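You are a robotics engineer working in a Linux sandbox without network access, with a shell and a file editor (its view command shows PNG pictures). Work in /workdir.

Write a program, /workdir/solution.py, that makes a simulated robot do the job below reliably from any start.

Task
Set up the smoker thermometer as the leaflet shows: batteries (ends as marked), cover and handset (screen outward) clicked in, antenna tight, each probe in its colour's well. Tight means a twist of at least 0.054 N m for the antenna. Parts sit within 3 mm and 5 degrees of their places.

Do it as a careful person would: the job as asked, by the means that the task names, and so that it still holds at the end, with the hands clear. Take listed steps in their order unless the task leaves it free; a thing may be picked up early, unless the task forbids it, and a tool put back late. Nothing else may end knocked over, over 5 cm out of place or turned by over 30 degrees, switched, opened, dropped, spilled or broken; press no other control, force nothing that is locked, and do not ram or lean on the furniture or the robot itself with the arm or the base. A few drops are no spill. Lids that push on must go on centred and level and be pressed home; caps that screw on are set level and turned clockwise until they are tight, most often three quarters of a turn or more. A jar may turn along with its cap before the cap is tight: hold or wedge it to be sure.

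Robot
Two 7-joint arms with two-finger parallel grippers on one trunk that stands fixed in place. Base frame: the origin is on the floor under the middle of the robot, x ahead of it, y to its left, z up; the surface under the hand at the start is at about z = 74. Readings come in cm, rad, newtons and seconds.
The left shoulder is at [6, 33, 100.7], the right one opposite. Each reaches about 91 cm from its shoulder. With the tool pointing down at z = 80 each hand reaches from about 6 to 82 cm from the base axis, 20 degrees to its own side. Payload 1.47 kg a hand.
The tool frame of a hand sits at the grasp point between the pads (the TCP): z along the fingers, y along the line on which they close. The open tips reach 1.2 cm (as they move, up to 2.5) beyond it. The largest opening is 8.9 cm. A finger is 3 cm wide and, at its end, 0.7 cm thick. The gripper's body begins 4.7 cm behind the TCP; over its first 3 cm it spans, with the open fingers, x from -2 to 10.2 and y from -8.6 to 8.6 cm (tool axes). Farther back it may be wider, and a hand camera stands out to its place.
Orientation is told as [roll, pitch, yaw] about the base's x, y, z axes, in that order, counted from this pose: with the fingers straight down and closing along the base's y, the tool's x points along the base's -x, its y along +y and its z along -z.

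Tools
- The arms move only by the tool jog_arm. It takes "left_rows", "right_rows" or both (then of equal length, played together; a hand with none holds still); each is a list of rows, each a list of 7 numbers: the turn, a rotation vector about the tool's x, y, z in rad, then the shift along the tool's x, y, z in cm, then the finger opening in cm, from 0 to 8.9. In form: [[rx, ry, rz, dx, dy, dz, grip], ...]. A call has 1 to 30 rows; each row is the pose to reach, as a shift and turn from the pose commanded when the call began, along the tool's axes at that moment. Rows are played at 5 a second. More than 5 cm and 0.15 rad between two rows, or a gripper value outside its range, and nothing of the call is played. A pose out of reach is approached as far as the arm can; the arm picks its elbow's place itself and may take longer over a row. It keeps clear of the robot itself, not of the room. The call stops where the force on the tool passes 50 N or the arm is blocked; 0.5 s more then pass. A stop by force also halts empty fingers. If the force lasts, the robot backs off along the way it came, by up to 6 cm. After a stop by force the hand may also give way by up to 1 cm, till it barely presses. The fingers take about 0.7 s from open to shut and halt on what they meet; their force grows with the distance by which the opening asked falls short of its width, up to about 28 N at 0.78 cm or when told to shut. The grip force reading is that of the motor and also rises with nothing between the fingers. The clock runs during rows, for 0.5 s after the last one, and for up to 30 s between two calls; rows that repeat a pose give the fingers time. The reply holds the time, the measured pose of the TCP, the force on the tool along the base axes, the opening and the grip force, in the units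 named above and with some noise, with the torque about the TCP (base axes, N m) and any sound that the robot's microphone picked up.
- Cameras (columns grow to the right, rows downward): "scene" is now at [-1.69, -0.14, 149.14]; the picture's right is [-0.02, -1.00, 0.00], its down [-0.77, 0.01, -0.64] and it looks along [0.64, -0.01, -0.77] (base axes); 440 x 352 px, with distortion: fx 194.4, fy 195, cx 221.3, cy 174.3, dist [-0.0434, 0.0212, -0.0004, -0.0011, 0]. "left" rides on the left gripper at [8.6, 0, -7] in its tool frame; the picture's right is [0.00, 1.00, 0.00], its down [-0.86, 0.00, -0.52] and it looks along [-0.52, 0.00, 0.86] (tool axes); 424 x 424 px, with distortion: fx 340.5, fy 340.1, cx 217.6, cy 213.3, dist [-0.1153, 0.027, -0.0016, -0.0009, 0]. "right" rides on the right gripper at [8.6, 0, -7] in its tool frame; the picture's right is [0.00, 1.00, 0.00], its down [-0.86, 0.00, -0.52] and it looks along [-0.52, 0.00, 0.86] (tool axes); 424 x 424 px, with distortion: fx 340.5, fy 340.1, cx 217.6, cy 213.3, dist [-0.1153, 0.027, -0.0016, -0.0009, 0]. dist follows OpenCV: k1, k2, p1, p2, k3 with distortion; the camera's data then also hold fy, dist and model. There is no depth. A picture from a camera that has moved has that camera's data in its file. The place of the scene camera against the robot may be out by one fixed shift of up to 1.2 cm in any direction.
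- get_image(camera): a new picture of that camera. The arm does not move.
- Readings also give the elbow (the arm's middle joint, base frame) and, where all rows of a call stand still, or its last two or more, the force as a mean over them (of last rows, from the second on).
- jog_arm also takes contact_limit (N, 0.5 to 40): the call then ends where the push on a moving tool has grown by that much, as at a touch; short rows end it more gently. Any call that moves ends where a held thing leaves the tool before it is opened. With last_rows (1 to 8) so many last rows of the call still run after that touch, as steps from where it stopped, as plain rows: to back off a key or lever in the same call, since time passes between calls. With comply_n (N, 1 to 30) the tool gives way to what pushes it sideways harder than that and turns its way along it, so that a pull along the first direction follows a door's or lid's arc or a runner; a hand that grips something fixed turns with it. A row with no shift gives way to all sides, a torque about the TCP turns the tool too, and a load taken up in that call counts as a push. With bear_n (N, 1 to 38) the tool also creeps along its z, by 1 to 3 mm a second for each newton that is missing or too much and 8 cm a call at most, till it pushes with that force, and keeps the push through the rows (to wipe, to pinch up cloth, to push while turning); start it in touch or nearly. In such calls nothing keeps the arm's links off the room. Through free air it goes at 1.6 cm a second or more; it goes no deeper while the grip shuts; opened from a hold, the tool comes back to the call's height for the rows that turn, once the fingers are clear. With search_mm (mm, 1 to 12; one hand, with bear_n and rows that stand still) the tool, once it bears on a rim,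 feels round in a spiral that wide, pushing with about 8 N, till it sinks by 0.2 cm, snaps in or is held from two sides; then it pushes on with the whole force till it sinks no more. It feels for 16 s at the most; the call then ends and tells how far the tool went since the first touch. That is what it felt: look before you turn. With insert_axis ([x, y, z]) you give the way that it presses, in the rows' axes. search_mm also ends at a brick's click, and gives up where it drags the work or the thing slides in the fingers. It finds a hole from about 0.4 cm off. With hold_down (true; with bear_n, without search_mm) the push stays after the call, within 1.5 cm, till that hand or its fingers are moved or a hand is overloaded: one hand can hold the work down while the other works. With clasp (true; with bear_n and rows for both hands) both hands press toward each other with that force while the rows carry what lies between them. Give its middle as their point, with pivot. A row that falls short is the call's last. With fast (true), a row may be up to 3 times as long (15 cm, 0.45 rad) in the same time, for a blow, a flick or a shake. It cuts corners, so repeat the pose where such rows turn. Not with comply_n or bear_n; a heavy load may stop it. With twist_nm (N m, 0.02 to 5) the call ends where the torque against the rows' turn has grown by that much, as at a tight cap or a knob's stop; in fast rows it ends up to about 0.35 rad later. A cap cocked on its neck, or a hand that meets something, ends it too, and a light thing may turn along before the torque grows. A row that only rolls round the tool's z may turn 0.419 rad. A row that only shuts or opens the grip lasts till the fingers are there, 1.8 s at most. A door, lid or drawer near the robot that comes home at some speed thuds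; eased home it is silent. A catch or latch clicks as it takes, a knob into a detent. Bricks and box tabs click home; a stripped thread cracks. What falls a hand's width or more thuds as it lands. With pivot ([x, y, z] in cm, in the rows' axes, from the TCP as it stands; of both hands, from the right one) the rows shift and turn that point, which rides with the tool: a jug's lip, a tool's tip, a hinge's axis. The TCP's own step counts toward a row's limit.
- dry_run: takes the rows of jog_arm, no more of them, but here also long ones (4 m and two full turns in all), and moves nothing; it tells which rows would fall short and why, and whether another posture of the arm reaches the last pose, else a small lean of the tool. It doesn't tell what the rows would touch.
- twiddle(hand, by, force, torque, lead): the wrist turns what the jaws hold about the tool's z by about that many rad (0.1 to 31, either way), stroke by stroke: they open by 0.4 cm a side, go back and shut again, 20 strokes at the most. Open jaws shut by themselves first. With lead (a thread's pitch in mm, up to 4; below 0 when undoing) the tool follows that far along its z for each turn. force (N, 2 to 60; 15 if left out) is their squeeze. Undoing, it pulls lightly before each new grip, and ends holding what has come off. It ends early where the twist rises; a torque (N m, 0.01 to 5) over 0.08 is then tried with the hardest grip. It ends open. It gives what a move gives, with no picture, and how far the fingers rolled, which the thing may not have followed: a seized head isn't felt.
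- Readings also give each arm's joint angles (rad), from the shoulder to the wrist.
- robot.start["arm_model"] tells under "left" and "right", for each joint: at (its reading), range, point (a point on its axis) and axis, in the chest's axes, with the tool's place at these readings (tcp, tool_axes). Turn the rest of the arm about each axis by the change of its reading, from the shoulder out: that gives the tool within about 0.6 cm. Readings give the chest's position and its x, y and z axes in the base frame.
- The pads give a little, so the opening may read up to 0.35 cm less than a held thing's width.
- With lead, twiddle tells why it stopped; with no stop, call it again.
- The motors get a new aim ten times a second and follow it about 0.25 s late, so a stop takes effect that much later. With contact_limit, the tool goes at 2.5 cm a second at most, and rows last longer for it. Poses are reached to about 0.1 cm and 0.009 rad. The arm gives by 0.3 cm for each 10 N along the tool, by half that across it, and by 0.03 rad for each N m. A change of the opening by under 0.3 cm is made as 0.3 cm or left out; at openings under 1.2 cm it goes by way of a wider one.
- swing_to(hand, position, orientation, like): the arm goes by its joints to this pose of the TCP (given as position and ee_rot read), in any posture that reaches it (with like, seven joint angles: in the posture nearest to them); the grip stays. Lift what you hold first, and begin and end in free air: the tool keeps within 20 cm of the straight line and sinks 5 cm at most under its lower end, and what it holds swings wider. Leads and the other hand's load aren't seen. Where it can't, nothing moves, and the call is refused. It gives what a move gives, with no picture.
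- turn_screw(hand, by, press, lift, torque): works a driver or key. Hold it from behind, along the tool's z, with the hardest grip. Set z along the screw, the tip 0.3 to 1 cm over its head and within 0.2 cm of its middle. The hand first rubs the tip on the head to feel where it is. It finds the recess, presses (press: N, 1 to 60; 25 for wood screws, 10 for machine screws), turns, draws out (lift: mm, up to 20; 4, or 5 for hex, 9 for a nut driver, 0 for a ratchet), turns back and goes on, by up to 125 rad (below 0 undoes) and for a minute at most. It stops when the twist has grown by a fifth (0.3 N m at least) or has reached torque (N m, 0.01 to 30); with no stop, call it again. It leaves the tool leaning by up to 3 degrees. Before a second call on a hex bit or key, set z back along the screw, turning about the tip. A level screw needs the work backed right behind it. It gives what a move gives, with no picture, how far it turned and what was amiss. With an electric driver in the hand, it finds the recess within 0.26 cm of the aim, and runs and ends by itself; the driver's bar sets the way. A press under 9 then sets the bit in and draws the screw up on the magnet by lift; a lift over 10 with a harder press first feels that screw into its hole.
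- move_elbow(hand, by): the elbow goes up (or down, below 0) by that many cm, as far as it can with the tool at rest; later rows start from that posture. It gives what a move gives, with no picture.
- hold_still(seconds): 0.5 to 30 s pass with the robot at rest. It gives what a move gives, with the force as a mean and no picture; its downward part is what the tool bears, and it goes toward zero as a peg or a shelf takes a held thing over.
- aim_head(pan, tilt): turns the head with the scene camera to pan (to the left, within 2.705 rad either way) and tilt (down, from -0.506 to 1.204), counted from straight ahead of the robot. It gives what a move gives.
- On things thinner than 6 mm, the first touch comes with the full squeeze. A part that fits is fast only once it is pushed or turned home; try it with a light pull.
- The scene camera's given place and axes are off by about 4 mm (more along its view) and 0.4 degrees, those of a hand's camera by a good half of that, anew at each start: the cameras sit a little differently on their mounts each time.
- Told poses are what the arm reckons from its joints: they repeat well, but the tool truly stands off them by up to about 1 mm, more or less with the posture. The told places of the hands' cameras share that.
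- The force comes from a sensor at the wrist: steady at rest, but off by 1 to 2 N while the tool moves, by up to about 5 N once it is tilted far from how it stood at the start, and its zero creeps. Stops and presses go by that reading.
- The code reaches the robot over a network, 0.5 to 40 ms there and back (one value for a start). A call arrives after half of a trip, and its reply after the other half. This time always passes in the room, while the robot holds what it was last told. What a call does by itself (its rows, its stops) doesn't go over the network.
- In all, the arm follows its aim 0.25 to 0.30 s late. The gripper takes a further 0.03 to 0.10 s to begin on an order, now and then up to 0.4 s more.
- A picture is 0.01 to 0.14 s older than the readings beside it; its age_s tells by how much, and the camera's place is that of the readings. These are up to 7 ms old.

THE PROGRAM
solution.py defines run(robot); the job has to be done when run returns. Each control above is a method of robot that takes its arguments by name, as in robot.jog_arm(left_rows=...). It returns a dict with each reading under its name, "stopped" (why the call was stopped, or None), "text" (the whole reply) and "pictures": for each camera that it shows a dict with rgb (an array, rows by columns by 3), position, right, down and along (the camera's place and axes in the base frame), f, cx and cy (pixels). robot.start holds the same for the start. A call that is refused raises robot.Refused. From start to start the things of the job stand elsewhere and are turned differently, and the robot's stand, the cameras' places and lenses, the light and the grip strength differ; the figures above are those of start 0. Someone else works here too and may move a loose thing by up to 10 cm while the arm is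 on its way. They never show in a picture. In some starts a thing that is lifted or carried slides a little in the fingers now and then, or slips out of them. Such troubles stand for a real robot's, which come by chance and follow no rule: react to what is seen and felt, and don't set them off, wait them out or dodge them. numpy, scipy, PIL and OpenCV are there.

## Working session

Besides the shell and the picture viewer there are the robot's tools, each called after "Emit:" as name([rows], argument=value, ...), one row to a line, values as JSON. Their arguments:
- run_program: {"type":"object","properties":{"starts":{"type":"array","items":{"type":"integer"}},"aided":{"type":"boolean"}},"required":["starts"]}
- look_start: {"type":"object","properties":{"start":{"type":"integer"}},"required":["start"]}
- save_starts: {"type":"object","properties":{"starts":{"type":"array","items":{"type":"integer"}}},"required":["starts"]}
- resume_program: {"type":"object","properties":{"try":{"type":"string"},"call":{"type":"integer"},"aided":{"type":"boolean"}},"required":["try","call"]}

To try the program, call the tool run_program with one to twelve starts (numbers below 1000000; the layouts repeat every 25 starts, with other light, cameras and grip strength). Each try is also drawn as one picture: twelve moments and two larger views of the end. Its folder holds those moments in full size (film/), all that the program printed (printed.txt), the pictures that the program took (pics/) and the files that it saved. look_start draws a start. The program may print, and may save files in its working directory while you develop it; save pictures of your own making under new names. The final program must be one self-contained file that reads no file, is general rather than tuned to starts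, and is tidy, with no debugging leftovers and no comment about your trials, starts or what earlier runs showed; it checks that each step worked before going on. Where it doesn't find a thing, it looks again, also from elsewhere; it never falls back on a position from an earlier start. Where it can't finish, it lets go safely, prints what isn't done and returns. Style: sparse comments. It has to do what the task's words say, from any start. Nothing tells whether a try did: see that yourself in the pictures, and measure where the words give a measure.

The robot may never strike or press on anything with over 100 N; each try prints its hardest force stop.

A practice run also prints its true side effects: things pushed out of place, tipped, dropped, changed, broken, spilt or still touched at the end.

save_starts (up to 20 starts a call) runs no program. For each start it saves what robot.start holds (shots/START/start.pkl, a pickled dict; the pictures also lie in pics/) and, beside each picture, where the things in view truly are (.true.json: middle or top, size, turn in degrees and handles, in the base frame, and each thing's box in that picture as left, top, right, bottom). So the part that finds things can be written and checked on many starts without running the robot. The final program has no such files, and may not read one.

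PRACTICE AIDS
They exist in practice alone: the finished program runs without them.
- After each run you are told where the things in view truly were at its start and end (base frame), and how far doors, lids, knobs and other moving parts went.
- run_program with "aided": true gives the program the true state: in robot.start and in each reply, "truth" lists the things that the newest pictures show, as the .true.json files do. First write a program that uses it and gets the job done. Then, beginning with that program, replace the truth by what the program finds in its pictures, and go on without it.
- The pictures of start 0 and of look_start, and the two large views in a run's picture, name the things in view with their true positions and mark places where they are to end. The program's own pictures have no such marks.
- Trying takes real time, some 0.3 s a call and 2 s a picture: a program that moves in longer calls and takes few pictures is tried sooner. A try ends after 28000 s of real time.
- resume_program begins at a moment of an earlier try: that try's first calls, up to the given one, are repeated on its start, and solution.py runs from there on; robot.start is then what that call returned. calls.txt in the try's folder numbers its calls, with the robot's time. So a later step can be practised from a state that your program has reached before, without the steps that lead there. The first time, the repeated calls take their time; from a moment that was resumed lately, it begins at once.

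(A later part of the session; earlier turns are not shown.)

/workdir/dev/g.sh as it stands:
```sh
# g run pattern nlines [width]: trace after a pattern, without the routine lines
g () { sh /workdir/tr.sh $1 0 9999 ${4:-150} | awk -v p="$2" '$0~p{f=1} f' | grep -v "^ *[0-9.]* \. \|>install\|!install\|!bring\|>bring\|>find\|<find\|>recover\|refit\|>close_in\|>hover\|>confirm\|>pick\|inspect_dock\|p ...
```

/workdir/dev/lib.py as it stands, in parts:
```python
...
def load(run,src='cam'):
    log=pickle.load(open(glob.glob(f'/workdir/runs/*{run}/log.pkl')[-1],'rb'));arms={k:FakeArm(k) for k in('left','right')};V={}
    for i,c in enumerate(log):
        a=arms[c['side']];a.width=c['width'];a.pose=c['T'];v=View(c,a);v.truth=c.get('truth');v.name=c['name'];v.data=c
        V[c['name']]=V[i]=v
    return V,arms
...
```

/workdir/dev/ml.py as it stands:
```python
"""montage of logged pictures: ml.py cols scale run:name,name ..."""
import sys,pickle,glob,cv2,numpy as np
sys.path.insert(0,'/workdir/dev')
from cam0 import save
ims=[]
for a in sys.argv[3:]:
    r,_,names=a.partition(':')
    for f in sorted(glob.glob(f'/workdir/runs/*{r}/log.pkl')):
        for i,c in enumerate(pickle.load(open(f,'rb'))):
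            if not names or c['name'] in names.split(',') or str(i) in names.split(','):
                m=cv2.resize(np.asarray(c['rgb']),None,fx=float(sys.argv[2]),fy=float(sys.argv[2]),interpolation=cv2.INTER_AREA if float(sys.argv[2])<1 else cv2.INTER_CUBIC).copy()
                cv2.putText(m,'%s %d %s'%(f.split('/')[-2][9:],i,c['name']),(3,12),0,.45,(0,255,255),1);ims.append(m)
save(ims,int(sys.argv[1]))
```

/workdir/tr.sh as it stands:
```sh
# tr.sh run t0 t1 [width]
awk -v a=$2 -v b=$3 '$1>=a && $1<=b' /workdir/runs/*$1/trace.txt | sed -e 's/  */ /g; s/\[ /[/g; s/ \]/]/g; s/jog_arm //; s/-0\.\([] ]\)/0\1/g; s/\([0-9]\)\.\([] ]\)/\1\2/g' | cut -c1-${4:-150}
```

Emit:
run_program(starts=[269,271,274,275,277,266,268,278,279,280,281,282], aided=true)

```text
start 269: the program ran to its end; ended at 1380 s after 583 calls; force stops 0; side effects: none; picture: runs/049_start269/film.png
truly, at the start (base frame, cm): red probe middle [68.7, -21.0, 81.6], turned -90.0 degrees; yellow probe middle [68.7, -29.0, 81.6], turned -90.0 degrees; green probe middle [68.7, -17.0, 81.6], turned -90.0 degrees; blue probe middle [68.7, -25.0, 81.6], turned -90.0 degrees; battery middle [55.2, 23.1, 75.9], turned -19.0 degrees; battery middle [62.1, 17.0, 76.3], turned 90.0 degrees; battery middle [77.0, -3.0, 74.7], turned 91.0 degrees; battery cover middle [69.9, 25.6, 76.3], turned 44.0 degrees; antenna middle [72.7, 17.0, 79.1], turned -90.0 degrees; handset middle [53.6, -2.2, 76.1], turned 13.0 degrees; thermometer dock middle [64.2, -0.5, 80.4], turned -90.0 degrees; cream prep board middle [64.2, -0.5, 79.2], turned -90.0 degrees
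truly, at the end (base frame, cm): red probe middle [78.7, -7.4, 74.7], turned 166.0 degrees; yellow probe middle [68.7, -29.0, 81.6], turned -90.0 degrees; green probe middle [68.7, -17.0, 81.6], turned -90.0 degrees; blue probe middle [68.7, -25.0, 81.6], turned -90.0 degrees; battery cover middle [63.9, 4.0, 78.4], turned 91.0 degrees; antenna middle [67.8, 9.3, 81.9], turned -88.0 degrees; handset middle [53.6, -2.2, 76.1], turned 13.0 degrees
the battery slipped; trying again
the red probe slipped; trying again
no way to grasp the red probe; trying again
no way to grasp the red probe; trying again
no way to grasp the red probe; trying again
no way to grasp the red probe; trying again
no way to grasp the red probe; trying again
no way to grasp the red probe; trying again
no way to grasp the red probe; trying again
Stopped: no way to grasp the red probe. Not done: red probe, yellow probe, green probe, blue probe, handset.
t 1380 cpu 385 pics 131 calls 452

start 271: the program ran to its end; ended at 898 s after 494 calls; force stops 0; side effects: none; picture: runs/049_start271/film.png
truly, at the start (base frame, cm): red probe middle [68.7, -11.0, 81.6], turned -90.0 degrees; yellow probe middle [68.7, -19.0, 81.6], turned -90.0 degrees; green probe middle [68.7, -7.0, 81.6], turned -90.0 degrees; blue probe middle [68.7, -15.0, 81.6], turned -90.0 degrees; battery middle [52.9, 27.1, 75.9], turned -123.0 degrees; battery middle [62.1, 27.0, 76.3], turned 90.0 degrees; battery middle [74.7, 23.3, 75.9], turned 20.0 degrees; battery cover middle [58.4, 40.6, 75.7], turned -12.0 degrees; antenna middle [72.7, 27.0, 79.1], turned -90.0 degrees; handset middle [51.7, -3.0, 76.0], turned 47.0 degrees; thermometer dock middle [64.2, 9.5, 80.4], turned -90.0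 degrees; cream prep board middle [64.2, 9.5, 79.2], turned -90.0 degrees
truly, at the end (base frame, cm): red probe middle [68.3, 8.0, 82.9], turned -124.0 degrees; yellow probe middle [68.3, 5.1, 82.9], turned -20.0 degrees; green probe middle [68.3, 2.1, 82.9], turned -90.0 degrees; blue probe middle [68.4, -0.7, 82.9], turned -92.0 degrees; battery cover middle [63.9, 13.8, 78.4], turned 91.0 degrees; antenna middle [67.8, 19.1, 81.9], turned -89.0 degrees; handset middle [61.0, 3.4, 81.9], turned -89.0 degrees
the battery slipped; trying again
the red probe slipped; trying again
t 898 cpu 92 pics 87 calls 405

start 274: the program ran to its end; ended at 910 s after 534 calls; force stops 0; side effects: none; picture: runs/049_start274/film.png
truly, at the start (base frame, cm): red probe middle [63.7, -11.0, 81.6], turned -90.0 degrees; yellow probe middle [63.7, -19.0, 81.6], turned -90.0 degrees; green probe middle [63.7, -7.0, 81.6], turned -90.0 degrees; blue probe middle [63.7, -15.0, 81.6], turned -90.0 degrees; battery middle [48.4, 30.3, 75.9], turned 173.0 degrees; battery middle [57.1, 27.0, 76.3], turned 90.0 degrees; battery middle [68.1, 32.9, 75.9], turned 145.0 degrees; battery cover middle [54.5, 38.5, 76.3], turned 50.0 degrees; antenna middle [67.7, 27.0, 79.1], turned -90.0 degrees; handset middle [55.2, -23.7, 75.7], turned 176.0 degrees
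truly, at the end (base frame, cm): red probe middle [63.3, 8.2, 82.9], turned 175.0 degrees; yellow probe middle [63.3, 5.3, 82.9], turned -80.0 degrees; green probe middle [63.3, 2.4, 82.9], turned -89.0 degrees; blue probe middle [63.4, -0.5, 82.9], turned -77.0 degrees; battery cover middle [58.9, 14.0, 78.4], turned -90.0 degrees; antenna middle [62.9, 19.3, 81.9], turned -89.0 degrees; handset middle [56.0, 3.7, 81.9], turned -89.0 degrees
the battery slipped; trying again
the fingers missed the battery; trying again
the red probe slipped; trying again
t 910 cpu 96 pics 88 calls 444

start 275: the program ran to its end; ended at 317 s after 190 calls; force stops 0; side effects: dock cell0 on the floor; picture: runs/049_start275/film.png
truly, at the start (base frame, cm): yellow probe middle [63.7, -29.0, 81.6], turned -90.0 degrees; battery middle [40.4, 23.8, 74.7], turned -90.0 degrees; battery middle [46.3, 14.4, 75.6], turned -172.0 degrees; battery middle [68.5, 24.1, 75.9], turned 41.0 degrees; battery cover middle [56.9, 28.0, 76.3], turned 148.0 degrees; antenna middle [67.7, 17.0, 79.1], turned -90.0 degrees; handset middle [55.6, -34.1, 75.7], turned 15.0 degrees
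truly, at the end (base frame, cm): yellow probe middle [63.7, -29.0, 81.6], turned -90.0 degrees; battery middle [56.5, 4.0, 77.1], turned -89.0 degrees; battery middle [68.5, 24.1, 75.9], turned 41.0 degrees; battery cover middle [56.9, 28.0, 76.3], turned 148.0 degrees; antenna middle [67.7, 17.0, 79.1], turned -90.0 degrees; handset middle [55.6, -34.1, 75.7], turned 15.0 degrees
the battery slipped; trying again
the battery is not where it was; trying again
Stopped: the battery is nowhere to be seen. Not done: battery, battery, cover, antenna, red probe, yellow probe, green probe, blue probe, handset.
t 317 cpu 47 pics 64 calls 126

start 277: the program ran to its end; ended at 780 s after 425 calls; force stops 0; side effects: none; picture: runs/049_start277/film.png
truly, at the start (base frame, cm): red probe middle [68.7, -31.0, 81.6], turned -90.0 degrees; yellow probe middle [68.7, -39.0, 81.6], turned -90.0 degrees; green probe middle [68.7, -27.0, 81.6], turned -90.0 degrees; blue probe middle [68.7, -35.0, 81.6], turned -90.0 degrees; battery middle [51.1, 4.6, 75.5], turned -3.0 degrees; battery middle [55.5, 15.0, 75.9], turned -105.0 degrees; battery middle [75.4, 14.1, 75.9], turned 82.0 degrees; battery cover middle [66.2, 16.0, 76.3], turned -90.0 degrees; antenna middle [72.7, 7.0, 79.1], turned -90.0 degrees; handset middle [62.5, -36.5, 76.1], turned -71.0 degrees; thermometer dock middle [64.2, -10.5, 80.4], turned -90.0 degrees; cream prep board middle [64.2, -10.5, 79.2], turned -90.0 degrees
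truly, at the end (base frame, cm): red probe middle [68.4, -11.7, 82.9], turned -75.0 degrees; yellow probe middle [68.5, -14.6, 82.9], turned -135.0 degrees; green probe middle [68.4, -17.6, 82.9], turned -90.0 degrees; blue probe middle [68.5, -20.5, 82.9], turned -73.0 degrees; battery cover middle [64.1, -5.9, 78.4], turned -90.0 degrees; antenna middle [68.0, -0.6, 81.9], turned -100.0 degrees; handset middle [61.1, -16.2, 81.9], turned -90.0 degrees
the battery slipped; trying again
the red probe slipped; trying again
t 780 cpu 61 pics 74 calls 349

start 266: the program ran to its end; ended at 953 s after 536 calls; force stops 0; side effects: none; picture: runs/049_start266/film.png
truly, at the start (base frame, cm): red probe middle [63.7, -16.0, 81.6], turned -90.0 degrees; yellow probe middle [63.7, -24.0, 81.6], turned -90.0 degrees; green probe middle [63.7, -12.0, 81.6], turned -90.0 degrees; blue probe middle [63.7, -20.0, 81.6], turned -90.0 degrees; battery middle [47.7, 22.2, 75.9], turned 36.0 degrees; battery middle [57.1, 22.0, 76.3], turned 90.0 degrees; battery middle [67.3, 27.2, 75.9], turned 93.0 degrees; battery cover middle [56.4, 32.9, 76.3], turned 71.0 degrees; antenna middle [67.7, 22.0, 79.1], turned -90.0 degrees; handset middle [46.6, -2.5, 76.0], turned 42.0 degrees; thermometer dock middle [59.2, 4.5, 80.4], turned -90.0 degrees
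truly, at the end (base frame, cm): red probe middle [63.2, 3.2, 82.9], turned 166.0 degrees; yellow probe middle [63.3, 0.4, 82.9], turned -8.0 degrees; green probe middle [63.3, -2.5, 82.9], turned -73.0 degrees; blue probe middle [63.4, -5.4, 82.9], turned -88.0 degrees; battery cover middle [58.7, 9.0, 78.4], turned 91.0 degrees; antenna middle [62.6, 14.4, 81.9], turned -88.0 degrees; handset middle [55.9, -1.3, 81.9], turned -89.0 degrees
the battery slipped; trying again
the red probe slipped; trying again
no way to grasp the red probe; trying again
the red probe is not where it was; trying again
t 953 cpu 99 pics 93 calls 443

start 268: the program ran to its end; ended at 912 s after 518 calls; force stops 0; side effects: none; picture: runs/049_start268/film.png
truly, at the start (base frame, cm): red probe middle [63.7, -11.0, 81.6], turned -90.0 degrees; yellow probe middle [63.7, -19.0, 81.6], turned -90.0 degrees; green probe middle [63.7, -7.0, 81.6], turned -90.0 degrees; blue probe middle [63.7, -15.0, 81.6], turned -90.0 degrees; battery middle [41.7, 29.4, 74.7], turned -140.0 degrees; battery middle [48.8, 33.5, 75.9], turned 140.0 degrees; battery cover middle [63.9, 36.0, 76.3], turned -94.0 degrees; antenna middle [67.7, 27.0, 79.1], turned -90.0 degrees; handset middle [47.2, -18.0, 76.1], turned -18.0 degrees; thermometer dock middle [59.2, 9.5, 80.4], turned -90.0 degrees; cream prep board middle [59.2, 9.5, 79.2], turned -90.0 degrees
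truly, at the end (base frame, cm): red probe middle [63.1, 8.2, 82.9], turned -102.0 degrees; yellow probe middle [63.2, 5.3, 82.9], turned -19.0 degrees; green probe middle [63.2, 2.3, 82.9], turned -79.0 degrees; blue probe middle [63.3, -0.5, 82.9], turned -79.0 degrees; battery cover middle [58.6, 14.0, 78.4], turned 91.0 degrees; antenna middle [62.5, 19.4, 81.9], turned -88.0 degrees; handset middle [55.9, 3.6, 81.9], turned -89.0 degrees
the battery slipped; trying again
the red probe slipped; trying again
the fingers met something on the way to the red probe; trying again
t 912 cpu 95 pics 91 calls 426

start 278: the program ran to its end; ended at 896 s after 506 calls; force stops 0; side effects: none; picture: runs/049_start278/film.png
truly, at the start (base frame, cm): battery middle [59.0, 28.4, 75.9], turned -143.0 degrees; battery middle [52.8, 29.6, 75.9], turned 28.0 degrees; battery middle [74.9, 13.0, 75.9], turned -158.0 degrees; battery cover middle [71.2, 30.1, 76.3], turned -166.0 degrees; antenna middle [72.7, 22.0, 79.1], turned -90.0 degrees; handset middle [54.2, -25.0, 76.1], turned -116.0 degrees; thermometer dock middle [64.2, 4.5, 80.4], turned -90.0 degrees; cream prep board middle [64.2, 4.5, 79.2], turned -90.0 degrees
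truly, at the end (base frame, cm): red probe middle [68.4, 3.2, 82.9], turned -134.0 degrees; yellow probe middle [68.5, 0.3, 82.9], turned 59.0 degrees; green probe middle [68.5, -2.7, 82.9], turned -80.0 degrees; blue probe middle [68.5, -5.5, 82.9], turned -89.0 degrees; battery cover middle [64.2, 9.0, 78.4], turned -90.0 degrees; antenna middle [68.1, 14.4, 81.9], turned -89.0 degrees; handset middle [61.2, -1.3, 81.9], turned -89.0 degrees
the battery slipped; trying again
the cover slipped; trying again
the red probe slipped; trying again
the handset slipped; trying again
t 896 cpu 83 pics 95 calls 409

start 279: the program ran to its end; ended at 865 s after 481 calls; force stops 0; side effects: none; picture: runs/049_start279/film.png
truly, at the start (base frame, cm): red probe middle [63.7, -11.0, 81.6], turned -90.0 degrees; yellow probe middle [63.7, -19.0, 81.6], turned -90.0 degrees; green probe middle [63.7, -7.0, 81.6], turned -90.0 degrees; blue probe middle [63.7, -15.0, 81.6], turned -90.0 degrees; battery middle [43.9, 29.4, 74.7], turned 65.0 degrees; battery middle [52.7, 31.8, 75.9], turned 74.0 degrees; battery middle [70.1, 23.4, 75.9], turned 179.0 degrees; battery cover middle [66.7, 34.7, 76.3], turned -115.0 degrees; antenna middle [67.7, 27.0, 79.1], turned -90.0 degrees; handset middle [48.8, 0.3, 76.1], turned -83.0 degrees; thermometer dock middle [59.2, 9.5, 80.4], turned -90.0 degrees; cream prep board middle [59.2, 9.5, 79.2], turned -90.0 degrees
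truly, at the end (base frame, cm): red probe middle [63.3, 8.1, 82.9], turned 166.0 degrees; yellow probe middle [63.5, 5.2, 82.9], turned -10.0 degrees; green probe middle [63.4, 2.3, 82.9], turned -89.0 degrees; blue probe middle [63.5, -0.6, 82.9], turned -78.0 degrees; battery cover middle [59.0, 13.9, 78.4], turned -89.0 degrees; antenna middle [62.9, 19.3, 81.9], turned -89.0 degrees; handset middle [56.1, 3.6, 81.9], turned -89.0 degrees
the battery slipped; trying again
the red probe slipped; trying again
t 865 cpu 89 pics 85 calls 396

start 280: the program ran to its end; ended at 1074 s after 598 calls; force stops 0; side effects: none; picture: runs/049_start280/film.png
truly, at the start (base frame, cm): red probe middle [68.7, -26.0, 81.6], turned -90.0 degrees; blue probe middle [68.7, -30.0, 81.6], turned -90.0 degrees; battery middle [62.2, 11.2, 76.3], turned 92.0 degrees; battery middle [52.7, 15.5, 75.9], turned 93.0 degrees; battery middle [74.3, 6.6, 75.9], turned 35.0 degrees; battery cover middle [75.0, 25.3, 75.7], turned -173.0 degrees; antenna middle [72.7, 12.0, 79.1], turned -90.0 degrees; handset middle [63.1, -27.1, 76.1], turned 6.0 degrees
truly, at the end (base frame, cm): red probe middle [68.0, -6.4, 82.9], turned 159.0 degrees; yellow probe middle [68.2, -9.3, 82.9], turned -127.0 degrees; green probe middle [68.3, -12.2, 82.9], turned -86.0 degrees; blue probe middle [68.5, -15.1, 82.9], turned -87.0 degrees; battery cover middle [63.3, -0.8, 78.4], turned -87.0 degrees; antenna middle [67.0, 4.7, 81.9], turned -86.0 degrees; handset middle [60.9, -11.2, 81.9], turned -88.0 degrees
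the battery slipped; trying again
the red probe slipped; trying again
the red probe is not where it was; trying again
the red probe is not where it was; trying again
the red probe is not where it was; trying again
the red probe is not where it was; trying again
the red probe is not where it was; trying again
t 1074 cpu 162 pics 116 calls 479

start 281: the program ran to its end; ended at 944 s after 516 calls; force stops 0; side effects: none; picture: runs/049_start281/film.png
truly, at the start (base frame, cm): red probe middle [68.7, -21.0, 81.6], turned -90.0 degrees; yellow probe middle [68.7, -29.0, 81.6], turned -90.0 degrees; green probe middle [68.7, -17.0, 81.6], turned -90.0 degrees; blue probe middle [68.7, -25.0, 81.6], turned -90.0 degrees; battery middle [59.3, 22.1, 75.9], turned 69.0 degrees; battery middle [57.0, 29.9, 75.9], turned 130.0 degrees; battery middle [74.3, 1.6, 75.9], turned 177.0 degrees; battery cover middle [75.1, 31.2, 75.7], turned -77.0 degrees; antenna middle [72.7, 17.0, 79.1], turned -90.0 degrees; handset middle [60.4, -15.2, 76.1], turned -85.0 degrees; thermometer dock middle [64.2, -0.5, 80.4], turned -90.0 degrees; cream prep board middle [64.2, -0.5, 79.2], turned -90.0 degrees
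truly, at the end (base frame, cm): red probe middle [67.5, -1.7, 82.9], turned -103.0 degrees; yellow probe middle [67.6, -4.5, 82.9], turned -19.0 degrees; green probe middle [67.6, -7.4, 82.9], turned -82.0 degrees; blue probe middle [67.7, -10.3, 82.9], turned -88.0 degrees; battery cover middle [63.1, 4.1, 78.4], turned -88.0 degrees; antenna middle [66.9, 9.5, 81.9], turned -89.0 degrees; handset middle [60.3, -6.2, 81.9], turned -89.0 degrees
the battery slipped; trying again
the fingers met something on the way to the battery; trying again
the cover is not where it was; trying again
the red probe slipped; trying again
t 944 cpu 93 pics 92 calls 423

start 282: the program ran to its end; ended at 961 s after 487 calls; force stops 0; side effects: none; picture: runs/049_start282/film.png
truly, at the start (base frame, cm): yellow probe middle [68.7, -29.0, 81.6], turned -90.0 degrees; blue probe middle [68.7, -25.0, 81.6], turned -90.0 degrees; battery middle [52.4, 23.5, 75.9], turned -17.0 degrees; battery middle [62.1, 17.0, 76.3], turned 90.0 degrees; battery middle [65.2, 18.2, 75.9], turned 102.0 degrees; battery cover middle [65.0, 29.2, 75.8], turned -6.0 degrees; antenna middle [72.7, 17.0, 79.1], turned -90.0 degrees; handset middle [55.9, -27.7, 76.1], turned -107.0 degrees; thermometer dock middle [64.2, -0.5, 80.4], turned -90.0 degrees; cream prep board middle [64.2, -0.5, 79.2], turned -90.0 degrees
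truly, at the end (base frame, cm): red probe middle [68.1, -1.8, 82.9], turned -164.0 degrees; yellow probe middle [68.3, -4.8, 82.9], turned -127.0 degrees; green probe middle [68.3, -7.7, 82.9], turned -97.0 degrees; blue probe middle [68.5, -10.6, 82.9], turned -68.0 degrees; battery cover middle [63.6, 3.9, 78.4], turned 92.0 degrees; antenna middle [67.4, 9.3, 81.9], turned -87.0 degrees; handset middle [61.0, -6.5, 81.9], turned -88.0 degrees
the battery slipped; trying again
the fingers met something on the way to the battery; trying again
the fingers missed the battery; trying again
the red probe slipped; trying again
t 961 cpu 127 pics 86 calls 400
```

```bash
cd /workdir && . dev/g.sh; g 049_start275 "INJECT drop batt" 14; echo; g 049_start269 "INJECT drop red" 30; echo;  g 049_start280 "INJECT drop red" 60 130
```

```text
 118.4 INJECT drop battery u 0.38
 122.6 !line_up Slipped('the battery slipped')
p25 p26  128.8 >inspect battery [46.56 13.07 76]
p27 p28  132.5 <inspect True T([45.89 13.32 75.5] z[-0.93 0.1 -0.34])
 132.5 <plan_pick Choice(21.4 left T([45.07 12.41 77.48] z[0.34 -0.04 -0.94]) open 5.8) 
p29  141.5 <confirm None T([45.91 13.31 75.49] z[-0.94 0.1 -0.33])
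 141.5 <plan_pick Choice(20.2 left T([45.11 12.4 77.48] z[0.33 -0.04 -0.94]) open 6.6) 
 148.2 <close_in True 
 148.2 >take left battery grasp T([45.11 12.4 77.48] z[0.33 -0.04 -0.94])
 151.6 >insert left
 151.6 >line_up left
 151.6 <insert False 
 151.6 >lay_down left
 151.6 <plan_rest Choice(0.6 left T([40.23 -1.25 76.81] z[0 0 -1]) open 6.2) 

 703.4 INJECT drop red probe u 0.61
 706.7 !line_up Slipped('the red probe slipped')
p59 p60  714.1 >inspect red probe [79.26 -4.63 76]
p61 p62  729.7 <inspect False None
p63 p64  740.5 >inspect red probe [79.12 -5.65 76]
p65 p66  754.8 <inspect True T([75.72 -14.64 73.88] z[0.37 0.93 0.06])
 754.8 >inspect red probe [79.6 -4.95 74.48]
p67 p68  766.3 <inspect True T([74.67 -13.83 75.05] z[0.46 0.89 -0.02])
 766.3 <plan_pick Choice(19.5 left T([78.72 10.04 77.12] z[0.26 0.13 -0.96]) open 2.1) 
 766.3 <plan_nudge [Choice(7.0 left T([78.11 -6.28 77.13] z[0.24 -0.71 -0.66]) open 0.0),[-0.04 15.6 -0.04],False] 
p69  783.6 <confirm None T([74.69 -13.78 75.73] z[0.46 0.89 -0.09])
 791.8 <close_in False 
 793.3 >inspect red probe [79.46 -4.53 74.82] [T([74.69 -13.78 75.73] z[0.46 0.89 -0.09])]
p70 p71  801.9 <inspect True T([74.72 -13.86 76.02] z[0.45 0.89 -0.11])
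 801.9 <plan_pick Choice(18.7 left T([78.46 3.32 77.19] z[0.37 -0.01 -0.93]) open 2.1) 
 801.9 <plan_nudge [Choice(6.8 left T([78.12 -6.38 77.1] z[0.24 -0.71 -0.66]) open 0.0),[-0.02 8.6 -0.02],False] 
p72  821.0 <confirm None T([74.7 -13.84 76.02] z[0.45 0.89 -0.11])
 831.0 <close_in False 
 832.5 >inspect red probe [79.43 -4.59 74.91] [T([74.7 -13.84 76.02] z[0.45 0.89 -0.11])]
p73 p74  841.0 <inspect True T([74.89 -13.7 76.15] z[0.44 0.89 -0.11])
 841.0 <plan_pick Choice(18.4 left T([78.82 4.26 77.2] z[0.37 0 -0.93]) open 2.1) 
 841.0 <plan_nudge [Choice(6.0 left T([78.15 -6.15 77.2] z[0.24 -0.71 -0.66]) open 0.0),[-0.02 8.6 -0.02],False] 
p75  856.7 <confirm None T([75.07 -13.77 75.94] z[0.42 0.9 -0.09])
 866.5 <close_in False 
 867.8 >inspect red probe [79.5 -4.36 74.96] [T([75.07 -13.77 75.94] z[0.42 0.9 -0.09])]
p76 p77  876.3 <inspect True T([75.05 -13.38 76.13] z[0.4 0.91 -0.1])
 876.3 <plan_pick Choice(19.7 left T([78.4 1.2 77.23] z[0.27 -0.23 -0.93]) open 2.2) 
 876.3 <plan_nudge [Choice(5.4 left T([78.5 -5.65 77.25] z[0.24 -0.71 -0.66]) open 0.0),[-0.01 5.6 -0.02],False] 
p78  890.2 <confirm None T([75.02 -13.35 76.16] z[0.41 0.91 -0.11])
 898.4 <close_in False 

 556.6 INJECT drop red probe u 0.08
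 560.0 !line_up Slipped('the red probe slipped')
p49  564.7 >inspect red probe [68.77 -27.88 86.04] [T([68.75 -21.87 75.59] z[0 0 1]),T([68.77 -25.87 75.59] x[1 0 0] z[0 0 1]
p50 p51  574.1 <inspect False None
 574.1 >inspect red probe [68.76 -21.88 86.04] [T([68.75 -21.87 75.59] z[0 0 1])]
 574.1 <inspect False None
 574.1 >inspect red probe [68.77 -25.88 86.04] [T([68.77 -25.87 75.59] z[0 0 1])]
 574.1 <inspect False None
 574.1 >inspect red probe [68.78 -29.88 86.04] [T([68.78 -29.87 75.59] z[0 0 1])]
 574.1 <inspect False None
 574.1 >inspect red probe [68.79 -33.88 86.03] [T([68.79 -33.87 75.58] z[0 0 1])]
 574.1 <inspect False None
p52  578.7 >inspect red probe [78.96 -13.12 76]
p53 p54  585.5 <inspect True T([79 -2.3 74.72] z[0.03 -1 0])
 585.5 <plan_pick Choice(18.9 right T([79.34 -28.85 77] z[0.17 0 -0.98]) open 2.2) 
 585.5 <plan_nudge [Choice(4.3 right T([77.98 -1.64 77.21] z[0.14 0.5 -0.85]) open 0.0),[0.44 -15.59 0],False] 
p55  599.6 !nudge Trouble('the red probe is not where it was')
 599.6 !pick Trouble('the red probe is not where it was')
p56 p57  604.8 >inspect red probe [79.25 -12.76 76]
p58 p59  607.8 <inspect True T([78.97 -2.4 74.91] z[0.03 -1 -0.02])
 607.8 <plan_pick Choice(18.7 right T([79.36 -29 76.89] z[0.17 0.03 -0.98]) open 2.2) 
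 607.8 <plan_nudge [Choice(4.3 right T([77.95 -1.73 77.1] z[0.14 0.5 -0.85]) open 0.0),[0.46 -15.59 0],False] 
p60  620.8 !nudge Trouble('the red probe is not where it was')
 620.8 !pick Trouble('the red probe is not where it was')
p61 p62  625.7 >inspect red probe [79.29 -12.94 76]
p63 p64  628.7 <inspect True T([78.97 -2.49 74.97] z[0.03 -1 -0.02])
 628.7 <plan_pick Choice(18.5 right T([79.27 -28.28 77.01] z[0.17 0.02 -0.98]) open 2.2) 
 628.7 <plan_nudge [Choice(4.1 right T([77.96 -1.82 77.2] z[0.14 0.5 -0.85]) open 0.0),[0.42 -15.59 0],False] 
p65  641.9 !nudge Trouble('the red probe is not where it was')
 641.9 !pick Trouble('the red probe is not where it was')
p66 p67  647.1 >inspect red probe [79.29 -12.79 76]
p68 p69  650.2 <inspect True T([79.02 -2.44 74.93] z[0.03 -1 -0.02])
 650.2 <plan_pick Choice(18.6 right T([79.32 -28.24 76.95] z[0.17 0.03 -0.98]) open 2.2) 
 650.2 <plan_nudge [Choice(4.3 right T([78.01 -1.78 77.14] z[0.14 0.5 -0.85]) open 0.0),[0.42 -15.59 0],False] 
p70  663.7 !nudge Trouble('the red probe is not where it was')
 663.7 !pick Trouble('the red probe is not where it was')
p71 p72  669.9 >inspect red probe [79.24 -12.83 76]
p73 p74  672.9 <inspect True T([79 -2.38 75.07] z[0.03 -1 -0.03])
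 672.9 <plan_pick Choice(17.4 right T([79.34 -28.17 76.84] z[0.17 0.03 -0.98]) open 2.1) 
 672.9 <plan_nudge [Choice(4.2 right T([77.98 -1.71 77.24] z[0.14 0.5 -0.85]) open 0.0),[0.42 -15.59 0],False] 
p75  687.2 !nudge Trouble('the red probe is not where it was')
 687.2 !pick Trouble('the red probe is not where it was')
p76 p77  693.9 >inspect red probe [79.2 -12.81 76]
p78 p79  697.7 <inspect True T([79.01 -2.36 74.81] z[0.03 -1 -0.02])
 697.7 <plan_pick Choice(17.9 right T([79.55 -32.35 76.84] z[0.17 0.03 -0.98]) open 2.2) 
 697.7 <plan_nudge [Choice(6.9 right T([78.15 -2.47 76.96] z[0.1 0.71 -0.7]) open 0.0),[0.64 -20.59 0],False] 
p80  721.0 <close_in False 
 722.3 >inspect red probe [79.34 -12.8 74.57] [T([79.01 -2.36 74.81] z[0.03 -1 -0.02])]
p81 p82  727.6 <inspect True T([79.07 -2.38 74.65] z[0.03 -1 0])
 727.6 <plan_pick Choice(18.8 right T([79.35 -28.94 76.87] z[0.17 0.01 -0.98]) open 2.2) 
 727.6 <plan_nudge [Choice(5.5 right T([78.21 -2.49 77.03] z[0.1 0.71 -0.7]) open 0.0),[0.4 -15.59 0],False] 
p83  748.4 <close_in False 
 749.8 >inspect red probe [79.33 -12.82 74.61] [T([79.07 -2.38 74.65] z[0.03 -1 0])]
p84 p85  754.8 <inspect True T([79.13 -2.37 74.64] z[0.02 -1 0])
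 754.8 <plan_pick Choice(18.5 right T([79.22 -28.12 76.92] z[0.17 0 -0.98]) open 2.2) 
 754.8 <plan_nudge [Choice(5.2 right T([78.27 -2.48 77.08] z[0.11 0.71 -0.7]) open 0.0),[0.3 -15.6 0],False] 
p86  776.0 <close_in True 
 786.1 >inspect red probe [79.43 -18.26 74.66] [T([79.23 -7.81 74.64] z[0.02 -1 0])]
p87 p88  792.0 <inspect True T([79.36 -2.76 74.52] z[-0.03 -1 0.01])
 792.0 <plan_pick Choice(21.4 right T([78.61 -13.47 76.89] z[0.17 -0.02 -0.98]) open 2.2) 
```

```bash
cd /workdir && sh tr.sh 049_start275 151 215 170 | head -60; cd dev; rm -f ../v/a.png; python ml.py 3 1 049_start275:27,29,30,31,32,33
```

```text
 151.6 . l 6 14 p[45.07 12.38 80.44] w5.00 F[0.4 -1.2 0] 
 151.6 >insert left
 151.6 >line_up left
 151.6 <insert False 
 151.6 >lay_down left
 151.6 <plan_rest Choice(0.6 left T([40.23 -1.25 76.81] x[1 0 0] z[0 0 -1]) open 6.2) 
 154.1 . swing_to l p[40.22 -1.21 80.77] w5.00 F[0.1 0.2 -0.1] 
 156.2 . l 8 2.5 p[40.23 -1.2 79.4] w5.00 F[0 0 -0.2] 
 157.6 . l 4 3.5 p[40.27 -1.23 77.6] w5.00 F[-0.2 0 -0.3] 
 159.4 . l 7 2.5 p[40.28 -1.28 76.93] w5.00 F[-0.1 0 0.5] stopped in row 6 (left hand): the force on the tool changed by as much as was asked; the commanded pose now lies
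 160.4 . l 3 2.5 p[40.29 -1.29 76.93] w5.00 F[-0.3 0.1 0.5] stopped in row 2 (left hand): the force on the tool changed by as much as was asked; the commanded pose now li
 160.4 >let_go left 1.20
 161.4 . l 1 p[40.29 -1.28 76.92] w6.19 F[-0.2 0 0.1] 
 162.8 . l 4 p[40.19 -1.26 81.5] w6.19 F[-0.1 0 -0.2] 
 162.8 >find battery
 162.8 >inspect battery [39.26 -0.53 74.81] [T([39.25 -1.28 74.81] x[0 0 -1] z[0 -1 0])]
 164.6 . swing_to l p[33.52 -0.62 91.52] w6.19 F[0.8 -1.9 0.6] 
 165.5 . l 1 p[33.62 -0.61 91.51] w8.88 F[0.7 -2 0.5] 
 165.5 picture 30 left
 167.6 . swing_to l p[47.01 -0.72 90.6] w8.88 F[-0.2 0.9 -0.6] 
 167.6 picture 31 left
 167.6 <inspect True T([39.27 -1.21 74.75] x[0 0.01 -1] z[0.01 -1 -0.01])
 167.6 <find None T([39.27 -1.21 74.75] x[0 0.01 -1] z[0.01 -1 -0.01])
 167.6 >pick battery
 167.6 <plan_pick Choice(2.8 left T([39.27 -1.23 76.82] x[0.01 -1 -0.01] z[0 0.01 -1]) open 2.9) 
 167.6 >hover left T([39.27 -1.23 76.82] x[0.01 -1 -0.01] z[0 0.01 -1]) 3.00
 172.3 . l 1 p[47.06 -0.7 90.58] w2.96 F[-0.1 0.8 -0.4] 
 174.5 . swing_to l p[39.23 -1.28 82.78] w2.96 F[-0.2 -0.1 -0.2] 
 174.5 picture 32 left
 174.5 >confirm battery view32
 174.5 <confirm None T([39.27 -1.33 74.7] x[0 0 -1] z[0 -1 0])
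 174.5 <plan_pick Choice(2.2 left T([39.27 -1.33 76.78] x[0 -1 0] z[0 0 -1]) open 2.9) 
 176.0 . l 1 p[39.26 -1.29 82.79] w2.96 F[-0.2 0 -0.1] 
 176.0 >close_in left T([39.27 -1.33 76.78] x[0 -1 0] z[0 0 -1])
 177.3 . l 4 p[39.3 -1.31 80.26] w2.96 F[-0.2 -0.1 0] 
 179.1 . l 6 3.5 p[39.22 -1.37 78.05] w2.96 F[0.1 -0.1 0] 
 181.1 . l 7 3 p[39.29 -1.29 76.71] w2.96 F[-0.1 -0.1 0] 
 181.1 <close_in True 
 181.1 >take left battery grasp T([39.27 -1.33 76.78] x[0 -1 0] z[0 0 -1])
 182.2 . l 1 p[39.3 -1.34 76.76] w1.41 F[-0.1 -0.1 0.2] 
 184.0 . l 6 14 p[39.31 -1.3 79.71] w1.41 F[-0.2 0 -0.6] 
 184.0 >insert left
 184.0 >line_up left
 185.4 . swing_to l p[56.61 4.08 87.79] w1.41 F[0.6 0.2 -0.3] 
 186.2 . swing_to l p[56.6 4.12 82.78] w1.41 F[-0.4 -0.1 -0.3] 
 186.2 picture 33 left
 186.2 <refit_dock None T([59.42 -0.47 75.2] x[1 0.01 0] z[0 0 1])
 186.2 <line_up T([56.69 4.06 79.65] x[0.01 -1 0] z[0 0 -1]) 
 187.1 . l 1 p[56.68 4.1 82.77] w1.41 F[0 0 -0.3] 
 188.7 . l 5 3.5 p[56.7 4.03 81.11] w1.41 F[-0.2 0 -0.2] 
 189.7 . l 2 p[56.69 4.04 81.09] w1.41 F[-0.1 -0.1 -0.3] 
 192.1 . l 10 2.5 p[56.69 4.05 79.84] w1.41 F[-0.7 0.2 0.4] stopped in row 9 (left hand): the force on the tool changed by as much as was asked; the commanded pose now li
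 193.2 . l 4 2.5 p[56.68 4.05 79.84] w1.41 F[-0.3 0 0.2] stopped in row 3 (left hand): the force on the tool changed by as much as was asked; the commanded pose now lies 
 193.2 <try_spot None 0.74
 193.2 <insert True 
 193.2 <bring left 
 193.2 >let_go left 0.50
 194.1 . l 1 p[56.68 4.05 79.85] w1.89 F[-0.1 0 0.2] 
 195.5 . l 4 p[56.66 4.08 84.3] w1.89 F[-0.2 0.2 -0.5] 
 195.5 >poke battery 20
```

View /workdir/v/a.png

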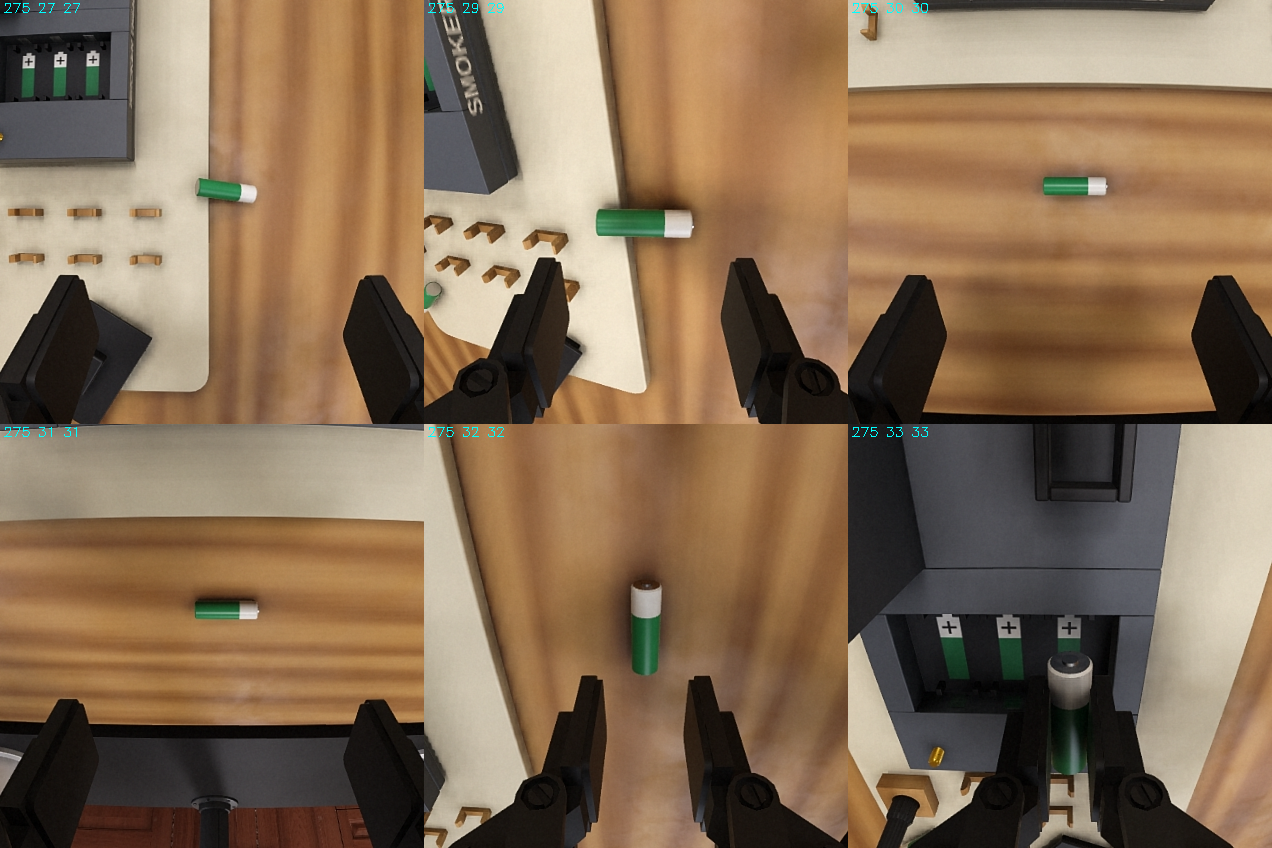

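```bash
cd /workdir && sh tr.sh 049_start275 200 250 170 | head -50; grep -n "find None" runs/049_start275/trace.txt | head -12 | cut -c1-150
```

```text
 200.0 . l 11 2.5 p[56.77 4.01 80.86] w0.00 F[-0.1 0.1 0.1] stopped in row 8 (left hand): the force on the tool changed by as much as was asked; the commanded pose now li
 201.2 . l 6 2.5 p[56.71 4.01 80.85] w0.00 F[-0.2 0.1 0.1] stopped in row 3 (left hand): the force on the tool changed by as much as was asked; the commanded pose now lie
 201.2 >press left 20 0.93
 202.3 . l 3 p[56.74 4.01 80.82] w0.00 F[0.3 -0.6 3.3] 
 203.5 . l 3 p[56.74 4.03 80.7] w0.00 F[-0.5 0.2 7.2] 
 204.7 . l 3 p[56.59 4.03 80.29] w0.00 F[0.5 -1 7.2] heard: snap
 205.6 . l 2 p[56.59 4.05 80.32] w0.00 F[-0.3 0.5 0.7] 
 205.6 <press True 
 207.0 . l 4 p[56.57 4.05 84.29] w0.00 F[0 0.1 -0.4] 
 207.0 <plan_pick Choice(3.7 left T([68.71 24.4 77.88] x[-0.75 -0.65 0.12] z[-0.09 -0.08 -0.99]) open 2.9) 
 207.0 <plan_pick Choice(3.4 left T([45.59 14.34 77.36] x[-0.9 -0.12 -0.41] z[0.41 0.06 -0.91]) open 2.9) 
 207.0 >install battery
 207.0 >bring battery
 207.0 >pick battery
 207.0 <plan_pick Choice(3.4 left T([45.59 14.34 77.36] x[-0.9 -0.12 -0.41] z[0.41 0.06 -0.91]) open 2.9) 
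 207.0 >hover left T([45.59 14.34 77.36] x[-0.9 -0.12 -0.41] z[0.41 0.06 -0.91]) 3.00
 217.0 . swing_to l p[43.07 13.99 82.86] w0.00 F[0.3 -1.5 0.3] 
 218.1 . l 1 p[43.12 13.99 82.84] w3.00 F[0.3 -1.4 0.3] 
 218.1 picture 34 left
 218.1 >confirm battery view34
 218.1 !confirm Trouble('the battery is not where it was')
 218.1 !pick Trouble('the battery is not where it was')
 218.1 !bring Trouble('the battery is not where it was')
 218.1 !install Trouble('the battery is not where it was')
 218.1 >recover battery
 220.7 . swing_to l p[62.24 6.7 98.67] w3.00 F[2.3 0.7 0.3] 
 221.9 . l 1 p[62.25 6.69 98.68] w8.84 F[2.2 0.5 0.4] 
 221.9 picture 35 left
 221.9 <refit_dock None T([59.25 -0.44 75.2] x[1 0 0] z[0 0 1])
 221.9 >install battery
 221.9 >find battery
 221.9 >inspect_dock battery
 221.9 <inspect_dock False None
 224.3 . swing_to l p[50.37 20.03 104.82] w8.84 F[2.2 0.6 0.4] 
 224.3 picture 36 left
 227.3 . swing_to l p[38.88 0.34 100.63] w8.84 F[-1.1 -0.5 -0.6] 
 227.3 picture 37 left
 227.3 >inspect battery [59.76 5 76]
 230.0 . swing_to l p[59.56 10.6 92.68] w8.84 F[2.8 -0.3 0.9] 
 230.0 picture 38 left
 232.0 . swing_to l p[59.53 -2.87 91.82] w8.84 F[-1.6 0 -0.9] 
 232.0 picture 39 left
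 232.0 <inspect False None
 232.0 >inspect battery [62.43 4.99 76]
 234.3 . swing_to l p[62.23 6.11 93.57] w8.84 F[1.2 -0.1 0.3] 
 234.3 picture 40 left
 236.4 . swing_to l p[54.58 5.06 91.79] w8.84 F[0.4 -0.8 0.2] 
 236.4 picture 41 left
 236.4 <inspect False None
 240.2 . swing_to l p[37.57 -0.42 104.89] w8.84 F[0.1 1.2 -0.9] 
26:  35.9 <find None T([ 63.69 -21.06  75.68] x[ 1. -0.  0.] z[-0.  0.  1.])
34:  43.6 <find None T([ 63.69 -29.08  75.56] x[ 1. -0.  0.] z[-0.  0.  1.])
42:  51.7 <find None T([ 63.75 -17.02  75.55] x[ 1. -0.  0.] z[-0.  0.  1.])
50:  59.9 <find None T([ 63.7  -25.05  75.64] x[ 1. -0.  0.] z[-0.  0.  1.])
60:  69.3 <find None T([ 55.58 -34.16  75.69] x[ 0.01 -0.17  0.99] z[-0.26  0.95  0.17])
69:  77.6 <find None T([67.71 17.16 75.13] x[ 1. -0.  0.] z[-0.  0.  1.])
81:  82.5 <find None T([56.94 28.24 76.  ] x[ 0.52  0.85 -0.01] z[0.02 0.01 1.  ])
87:  82.5 <find None T([68.48 24.19 75.62] x[ 0.01  0.01 -1.  ] z[0.75 0.66 0.01])
95:  87.2 <find None T([40.43 23.88 74.65] x[ 0.    0.01 -1.  ] z[-0.01 -1.   -0.01])
103:  93.8 <find None T([46.43 14.45 75.47] x[ 0.41  0.06 -0.91] z[-0.9  -0.12 -0.41])
157: 132.5  <find None T([45.89 13.32 75.5 ] x[ 0.34 -0.04 -0.94] z[-0.93  0.1  -0.34])
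198: 167.6   <find None T([39.27 -1.21 74.75] x[-0.    0.01 -1.  ] z[ 0.01 -1.   -0.01])
```

```bash
cd /workdir/dev && python - <<'E'
import pickle
log=pickle.load(open('/workdir/runs/049_start275/log.pkl','rb'))
for i,c in enumerate(log):
    print(i,c['side'][0],c['T'][:3,3].round(0),[(t['centre'],t['yaw']) for t in c['truth'] or [] if t['name']=='battery' and t['centre'][0]<50])
    if i>42: break
E
```

```text
0 l [ 61.   7. 113.] [([40.4, 23.8, 74.7], -90.0), ([46.3, 14.4, 75.6], -172.0)]
1 l [55. -8. 95.] [([40.4, 23.8, 74.7], -90.0), ([46.3, 14.4, 75.6], -172.0)]
2 l [51. -0. 95.] [([40.4, 23.8, 74.7], -90.0), ([46.3, 14.4, 75.6], -172.0)]
3 l [62.  5. 96.] [([40.4, 23.8, 74.7], -90.0), ([46.3, 14.4, 75.6], -172.0)]
4 r [54. -3. 96.] [([40.4, 23.8, 74.7], -90.0), ([46.3, 14.4, 75.6], -172.0)]
5 r [55.  7. 95.] [([40.4, 23.8, 74.7], -90.0), ([46.3, 14.4, 75.6], -172.0)]
6 r [51. -1. 95.] [([40.4, 23.8, 74.7], -90.0), ([46.3, 14.4, 75.6], -172.0)]
7 r [ 60.  -7. 111.] [([40.4, 23.8, 74.7], -90.0), ([46.3, 14.4, 75.6], -172.0)]
8 r [ 62. -26. 104.] [([40.4, 23.8, 74.7], -90.0), ([46.3, 14.4, 75.6], -172.0)]
9 r [ 64. -22. 104.] [([40.4, 23.8, 74.7], -90.0), ([46.3, 14.4, 75.6], -172.0)]
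10 r [ 56. -19. 102.] [([40.4, 23.8, 74.7], -90.0), ([46.3, 14.4, 75.6], -172.0)]
11 r [ 64. -24. 104.] [([40.4, 23.8, 74.7], -90.0), ([46.3, 14.4, 75.6], -172.0)]
12 r [ 57. -27. 102.] [([40.4, 23.8, 74.7], -90.0), ([46.3, 14.4, 75.6], -172.0)]
13 r [ 64. -22. 104.] [([40.4, 23.8, 74.7], -90.0), ([46.3, 14.4, 75.6], -172.0)]
14 r [ 57. -19. 102.] [([40.4, 23.8, 74.7], -90.0), ([46.3, 14.4, 75.6], -172.0)]
15 r [ 61. -30.  93.] [([40.4, 23.8, 74.7], -90.0), ([46.3, 14.4, 75.6], -172.0)]
16 r [ 49. -37.  92.] [([40.4, 23.8, 74.7], -90.0), ([46.3, 14.4, 75.6], -172.0)]
17 l [62. 17. 96.] [([40.4, 23.8, 74.7], -90.0), ([46.3, 14.4, 75.6], -172.0)]
18 l [68. 25. 95.] [([40.4, 23.8, 74.7], -90.0), ([46.3, 14.4, 75.6], -172.0)]
19 l [ 56.  18. 105.] [([40.4, 23.8, 74.7], -90.0), ([46.3, 14.4, 75.6], -172.0)]
20 l [57. 22. 93.] [([40.4, 23.8, 74.7], -90.0), ([46.3, 14.4, 75.6], -172.0)]
21 l [57. 36. 92.] [([40.4, 23.8, 74.7], -90.0), ([46.3, 14.4, 75.6], -172.0)]
22 l [46. 22. 93.] [([40.4, 23.8, 74.7], -90.0), ([46.3, 14.4, 75.6], -172.0)]
23 l [45. 12. 93.] [([40.4, 23.8, 74.7], -90.0), ([46.3, 14.4, 75.6], -172.0)]
24 l [40. 24. 83.] [([40.4, 23.8, 74.7], -90.0), ([46.3, 14.4, 75.6], -172.0)]
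25 l [59.  7. 99.] [([13.5, 46.7, 0.7], 104.0), ([45.8, 13.3, 75.4], 173.0)]
26 l [ 48.  24. 105.] [([13.5, 46.7, 0.7], 104.0), ([45.8, 13.3, 75.4], 173.0)]
27 l [46. 19. 93.] [([13.5, 46.7, 0.7], 104.0), ([45.8, 13.3, 75.4], 173.0)]
28 l [46.  5. 92.] [([13.5, 46.7, 0.7], 104.0), ([45.8, 13.3, 75.4], 173.0)]
29 l [43. 13. 83.] [([13.5, 46.7, 0.7], 104.0), ([45.8, 13.3, 75.4], 173.0)]
30 l [34. -1. 92.] [([13.5, 46.7, 0.7], 104.0), ([39.1, -1.3, 74.7], -90.0)]
31 l [47. -1. 91.] [([13.5, 46.7, 0.7], 104.0), ([39.1, -1.3, 74.7], -90.0)]
32 l [39. -1. 83.] [([13.5, 46.7, 0.7], 104.0), ([39.1, -1.3, 74.7], -90.0)]
33 l [57.  4. 83.] [([13.5, 46.7, 0.7], 104.0)]
34 l [43. 14. 83.] [([13.5, 46.7, 0.7], 104.0)]
35 l [62.  7. 99.] [([13.5, 46.7, 0.7], 104.0)]
36 l [ 50.  20. 105.] [([13.5, 46.7, 0.7], 104.0)]
37 l [ 39.   0. 101.] [([13.5, 46.7, 0.7], 104.0)]
38 l [60. 11. 93.] [([13.5, 46.7, 0.7], 104.0)]
39 l [60. -3. 92.] [([13.5, 46.7, 0.7], 104.0)]
40 l [62.  6. 94.] [([13.5, 46.7, 0.7], 104.0)]
41 l [55.  5. 92.] [([13.5, 46.7, 0.7], 104.0)]
42 l [ 38.  -0. 105.] [([13.5, 46.7, 0.7], 104.0)]
43 l [ 61.   9. 104.] [([13.5, 46.7, 0.7], 104.0)]
```

```bash
cd /workdir/dev; rm -f ../v/a.png; python ml.py 3 1 049_start280:53,55,80 049_start269:67,69,72; sh ../tr.sh 049_start269 783 794 150;  sh ../tr.sh 049_start280 712 722 150
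```

```text
 783.6 . swing_to l p[77.13 -3.47 87.76] w3.04 F[0.3 -0.7 -0.3] 
 783.6 picture 69 left
 783.6 >confirm red probe view69
 783.6 <confirm None T([74.69 -13.78 75.73] x[-0.04 -0.08 -1] z[0.46 0.89 -0.09])
 784.9 . l 1 p[77.12 -3.48 87.85] w0.00 F[0.4 -0.6 -0.2] 
 784.9 >close_in left T([78.13 -6.27 77.15] x[0.01 -0.68 0.73] z[0.24 -0.71 -0.66])
 787.5 . l 10 p[77.31 -3.76 79.47] w0.00 F[0.4 -0.6 -0.3] 
 789.5 . l 6 3.5 p[77.83 -5.23 78.3] w0.00 F[0.2 0.2 1.3] stopped in row 6 (left hand): the force on the tool changed by as much as was asked; the com
 790.8 . l 1 3.5 p[77.89 -5.28 78.3] w0.00 F[0.2 -0.5 2.4] stopped in row 1 (left hand): the force on the tool changed by as much as was asked; the co
 791.8 . l 2 p[77.76 -5.22 78.3] w0.00 F[-0.2 -0.5 2.5] 
 791.8 <close_in False 
 793.3 . l 4 p[76.62 -2.04 81.15] w0.00 F[0.4 -0.6 -0.2] 
 793.3 >find red probe
 793.3 >inspect red probe [79.46 -4.53 74.82] [T([74.69 -13.78 75.73] x[-0.04 -0.08 -1] z[0.46 0.89 -0.09])]
 712.8 . swing_to r p[77.7 -5.66 85.12] w3.04 F[-0.8 -1 -0.6] 
 714.4 . swing_to r p[77.74 -5.65 80.26] w3.04 F[-0.3 -0.7 -0.9] 
 714.4 picture 80 right
 716.2 . r 1 p[77.72 -5.66 80.02] w0.00 F[-0.6 -0.4 -0.8] 
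 716.2 >close_in right T([78.15 -2.47 76.96] x[-0.39 0.67 0.63] z[0.1 0.71 -0.7])
 717.2 . r 2 p[77.79 -5.02 79.37] w0.00 F[-0.4 -0.7 -0.8] 
 719.0 . r 6 3.5 p[78.06 -3.28 77.84] w0.00 F[-0.4 -0.3 -0.9] 
 721.0 . r 7 3 p[78.42 -2.62 77.45] w0.00 F[-0.6 -0.8 -0.6] 
 721.0 <close_in False 
```

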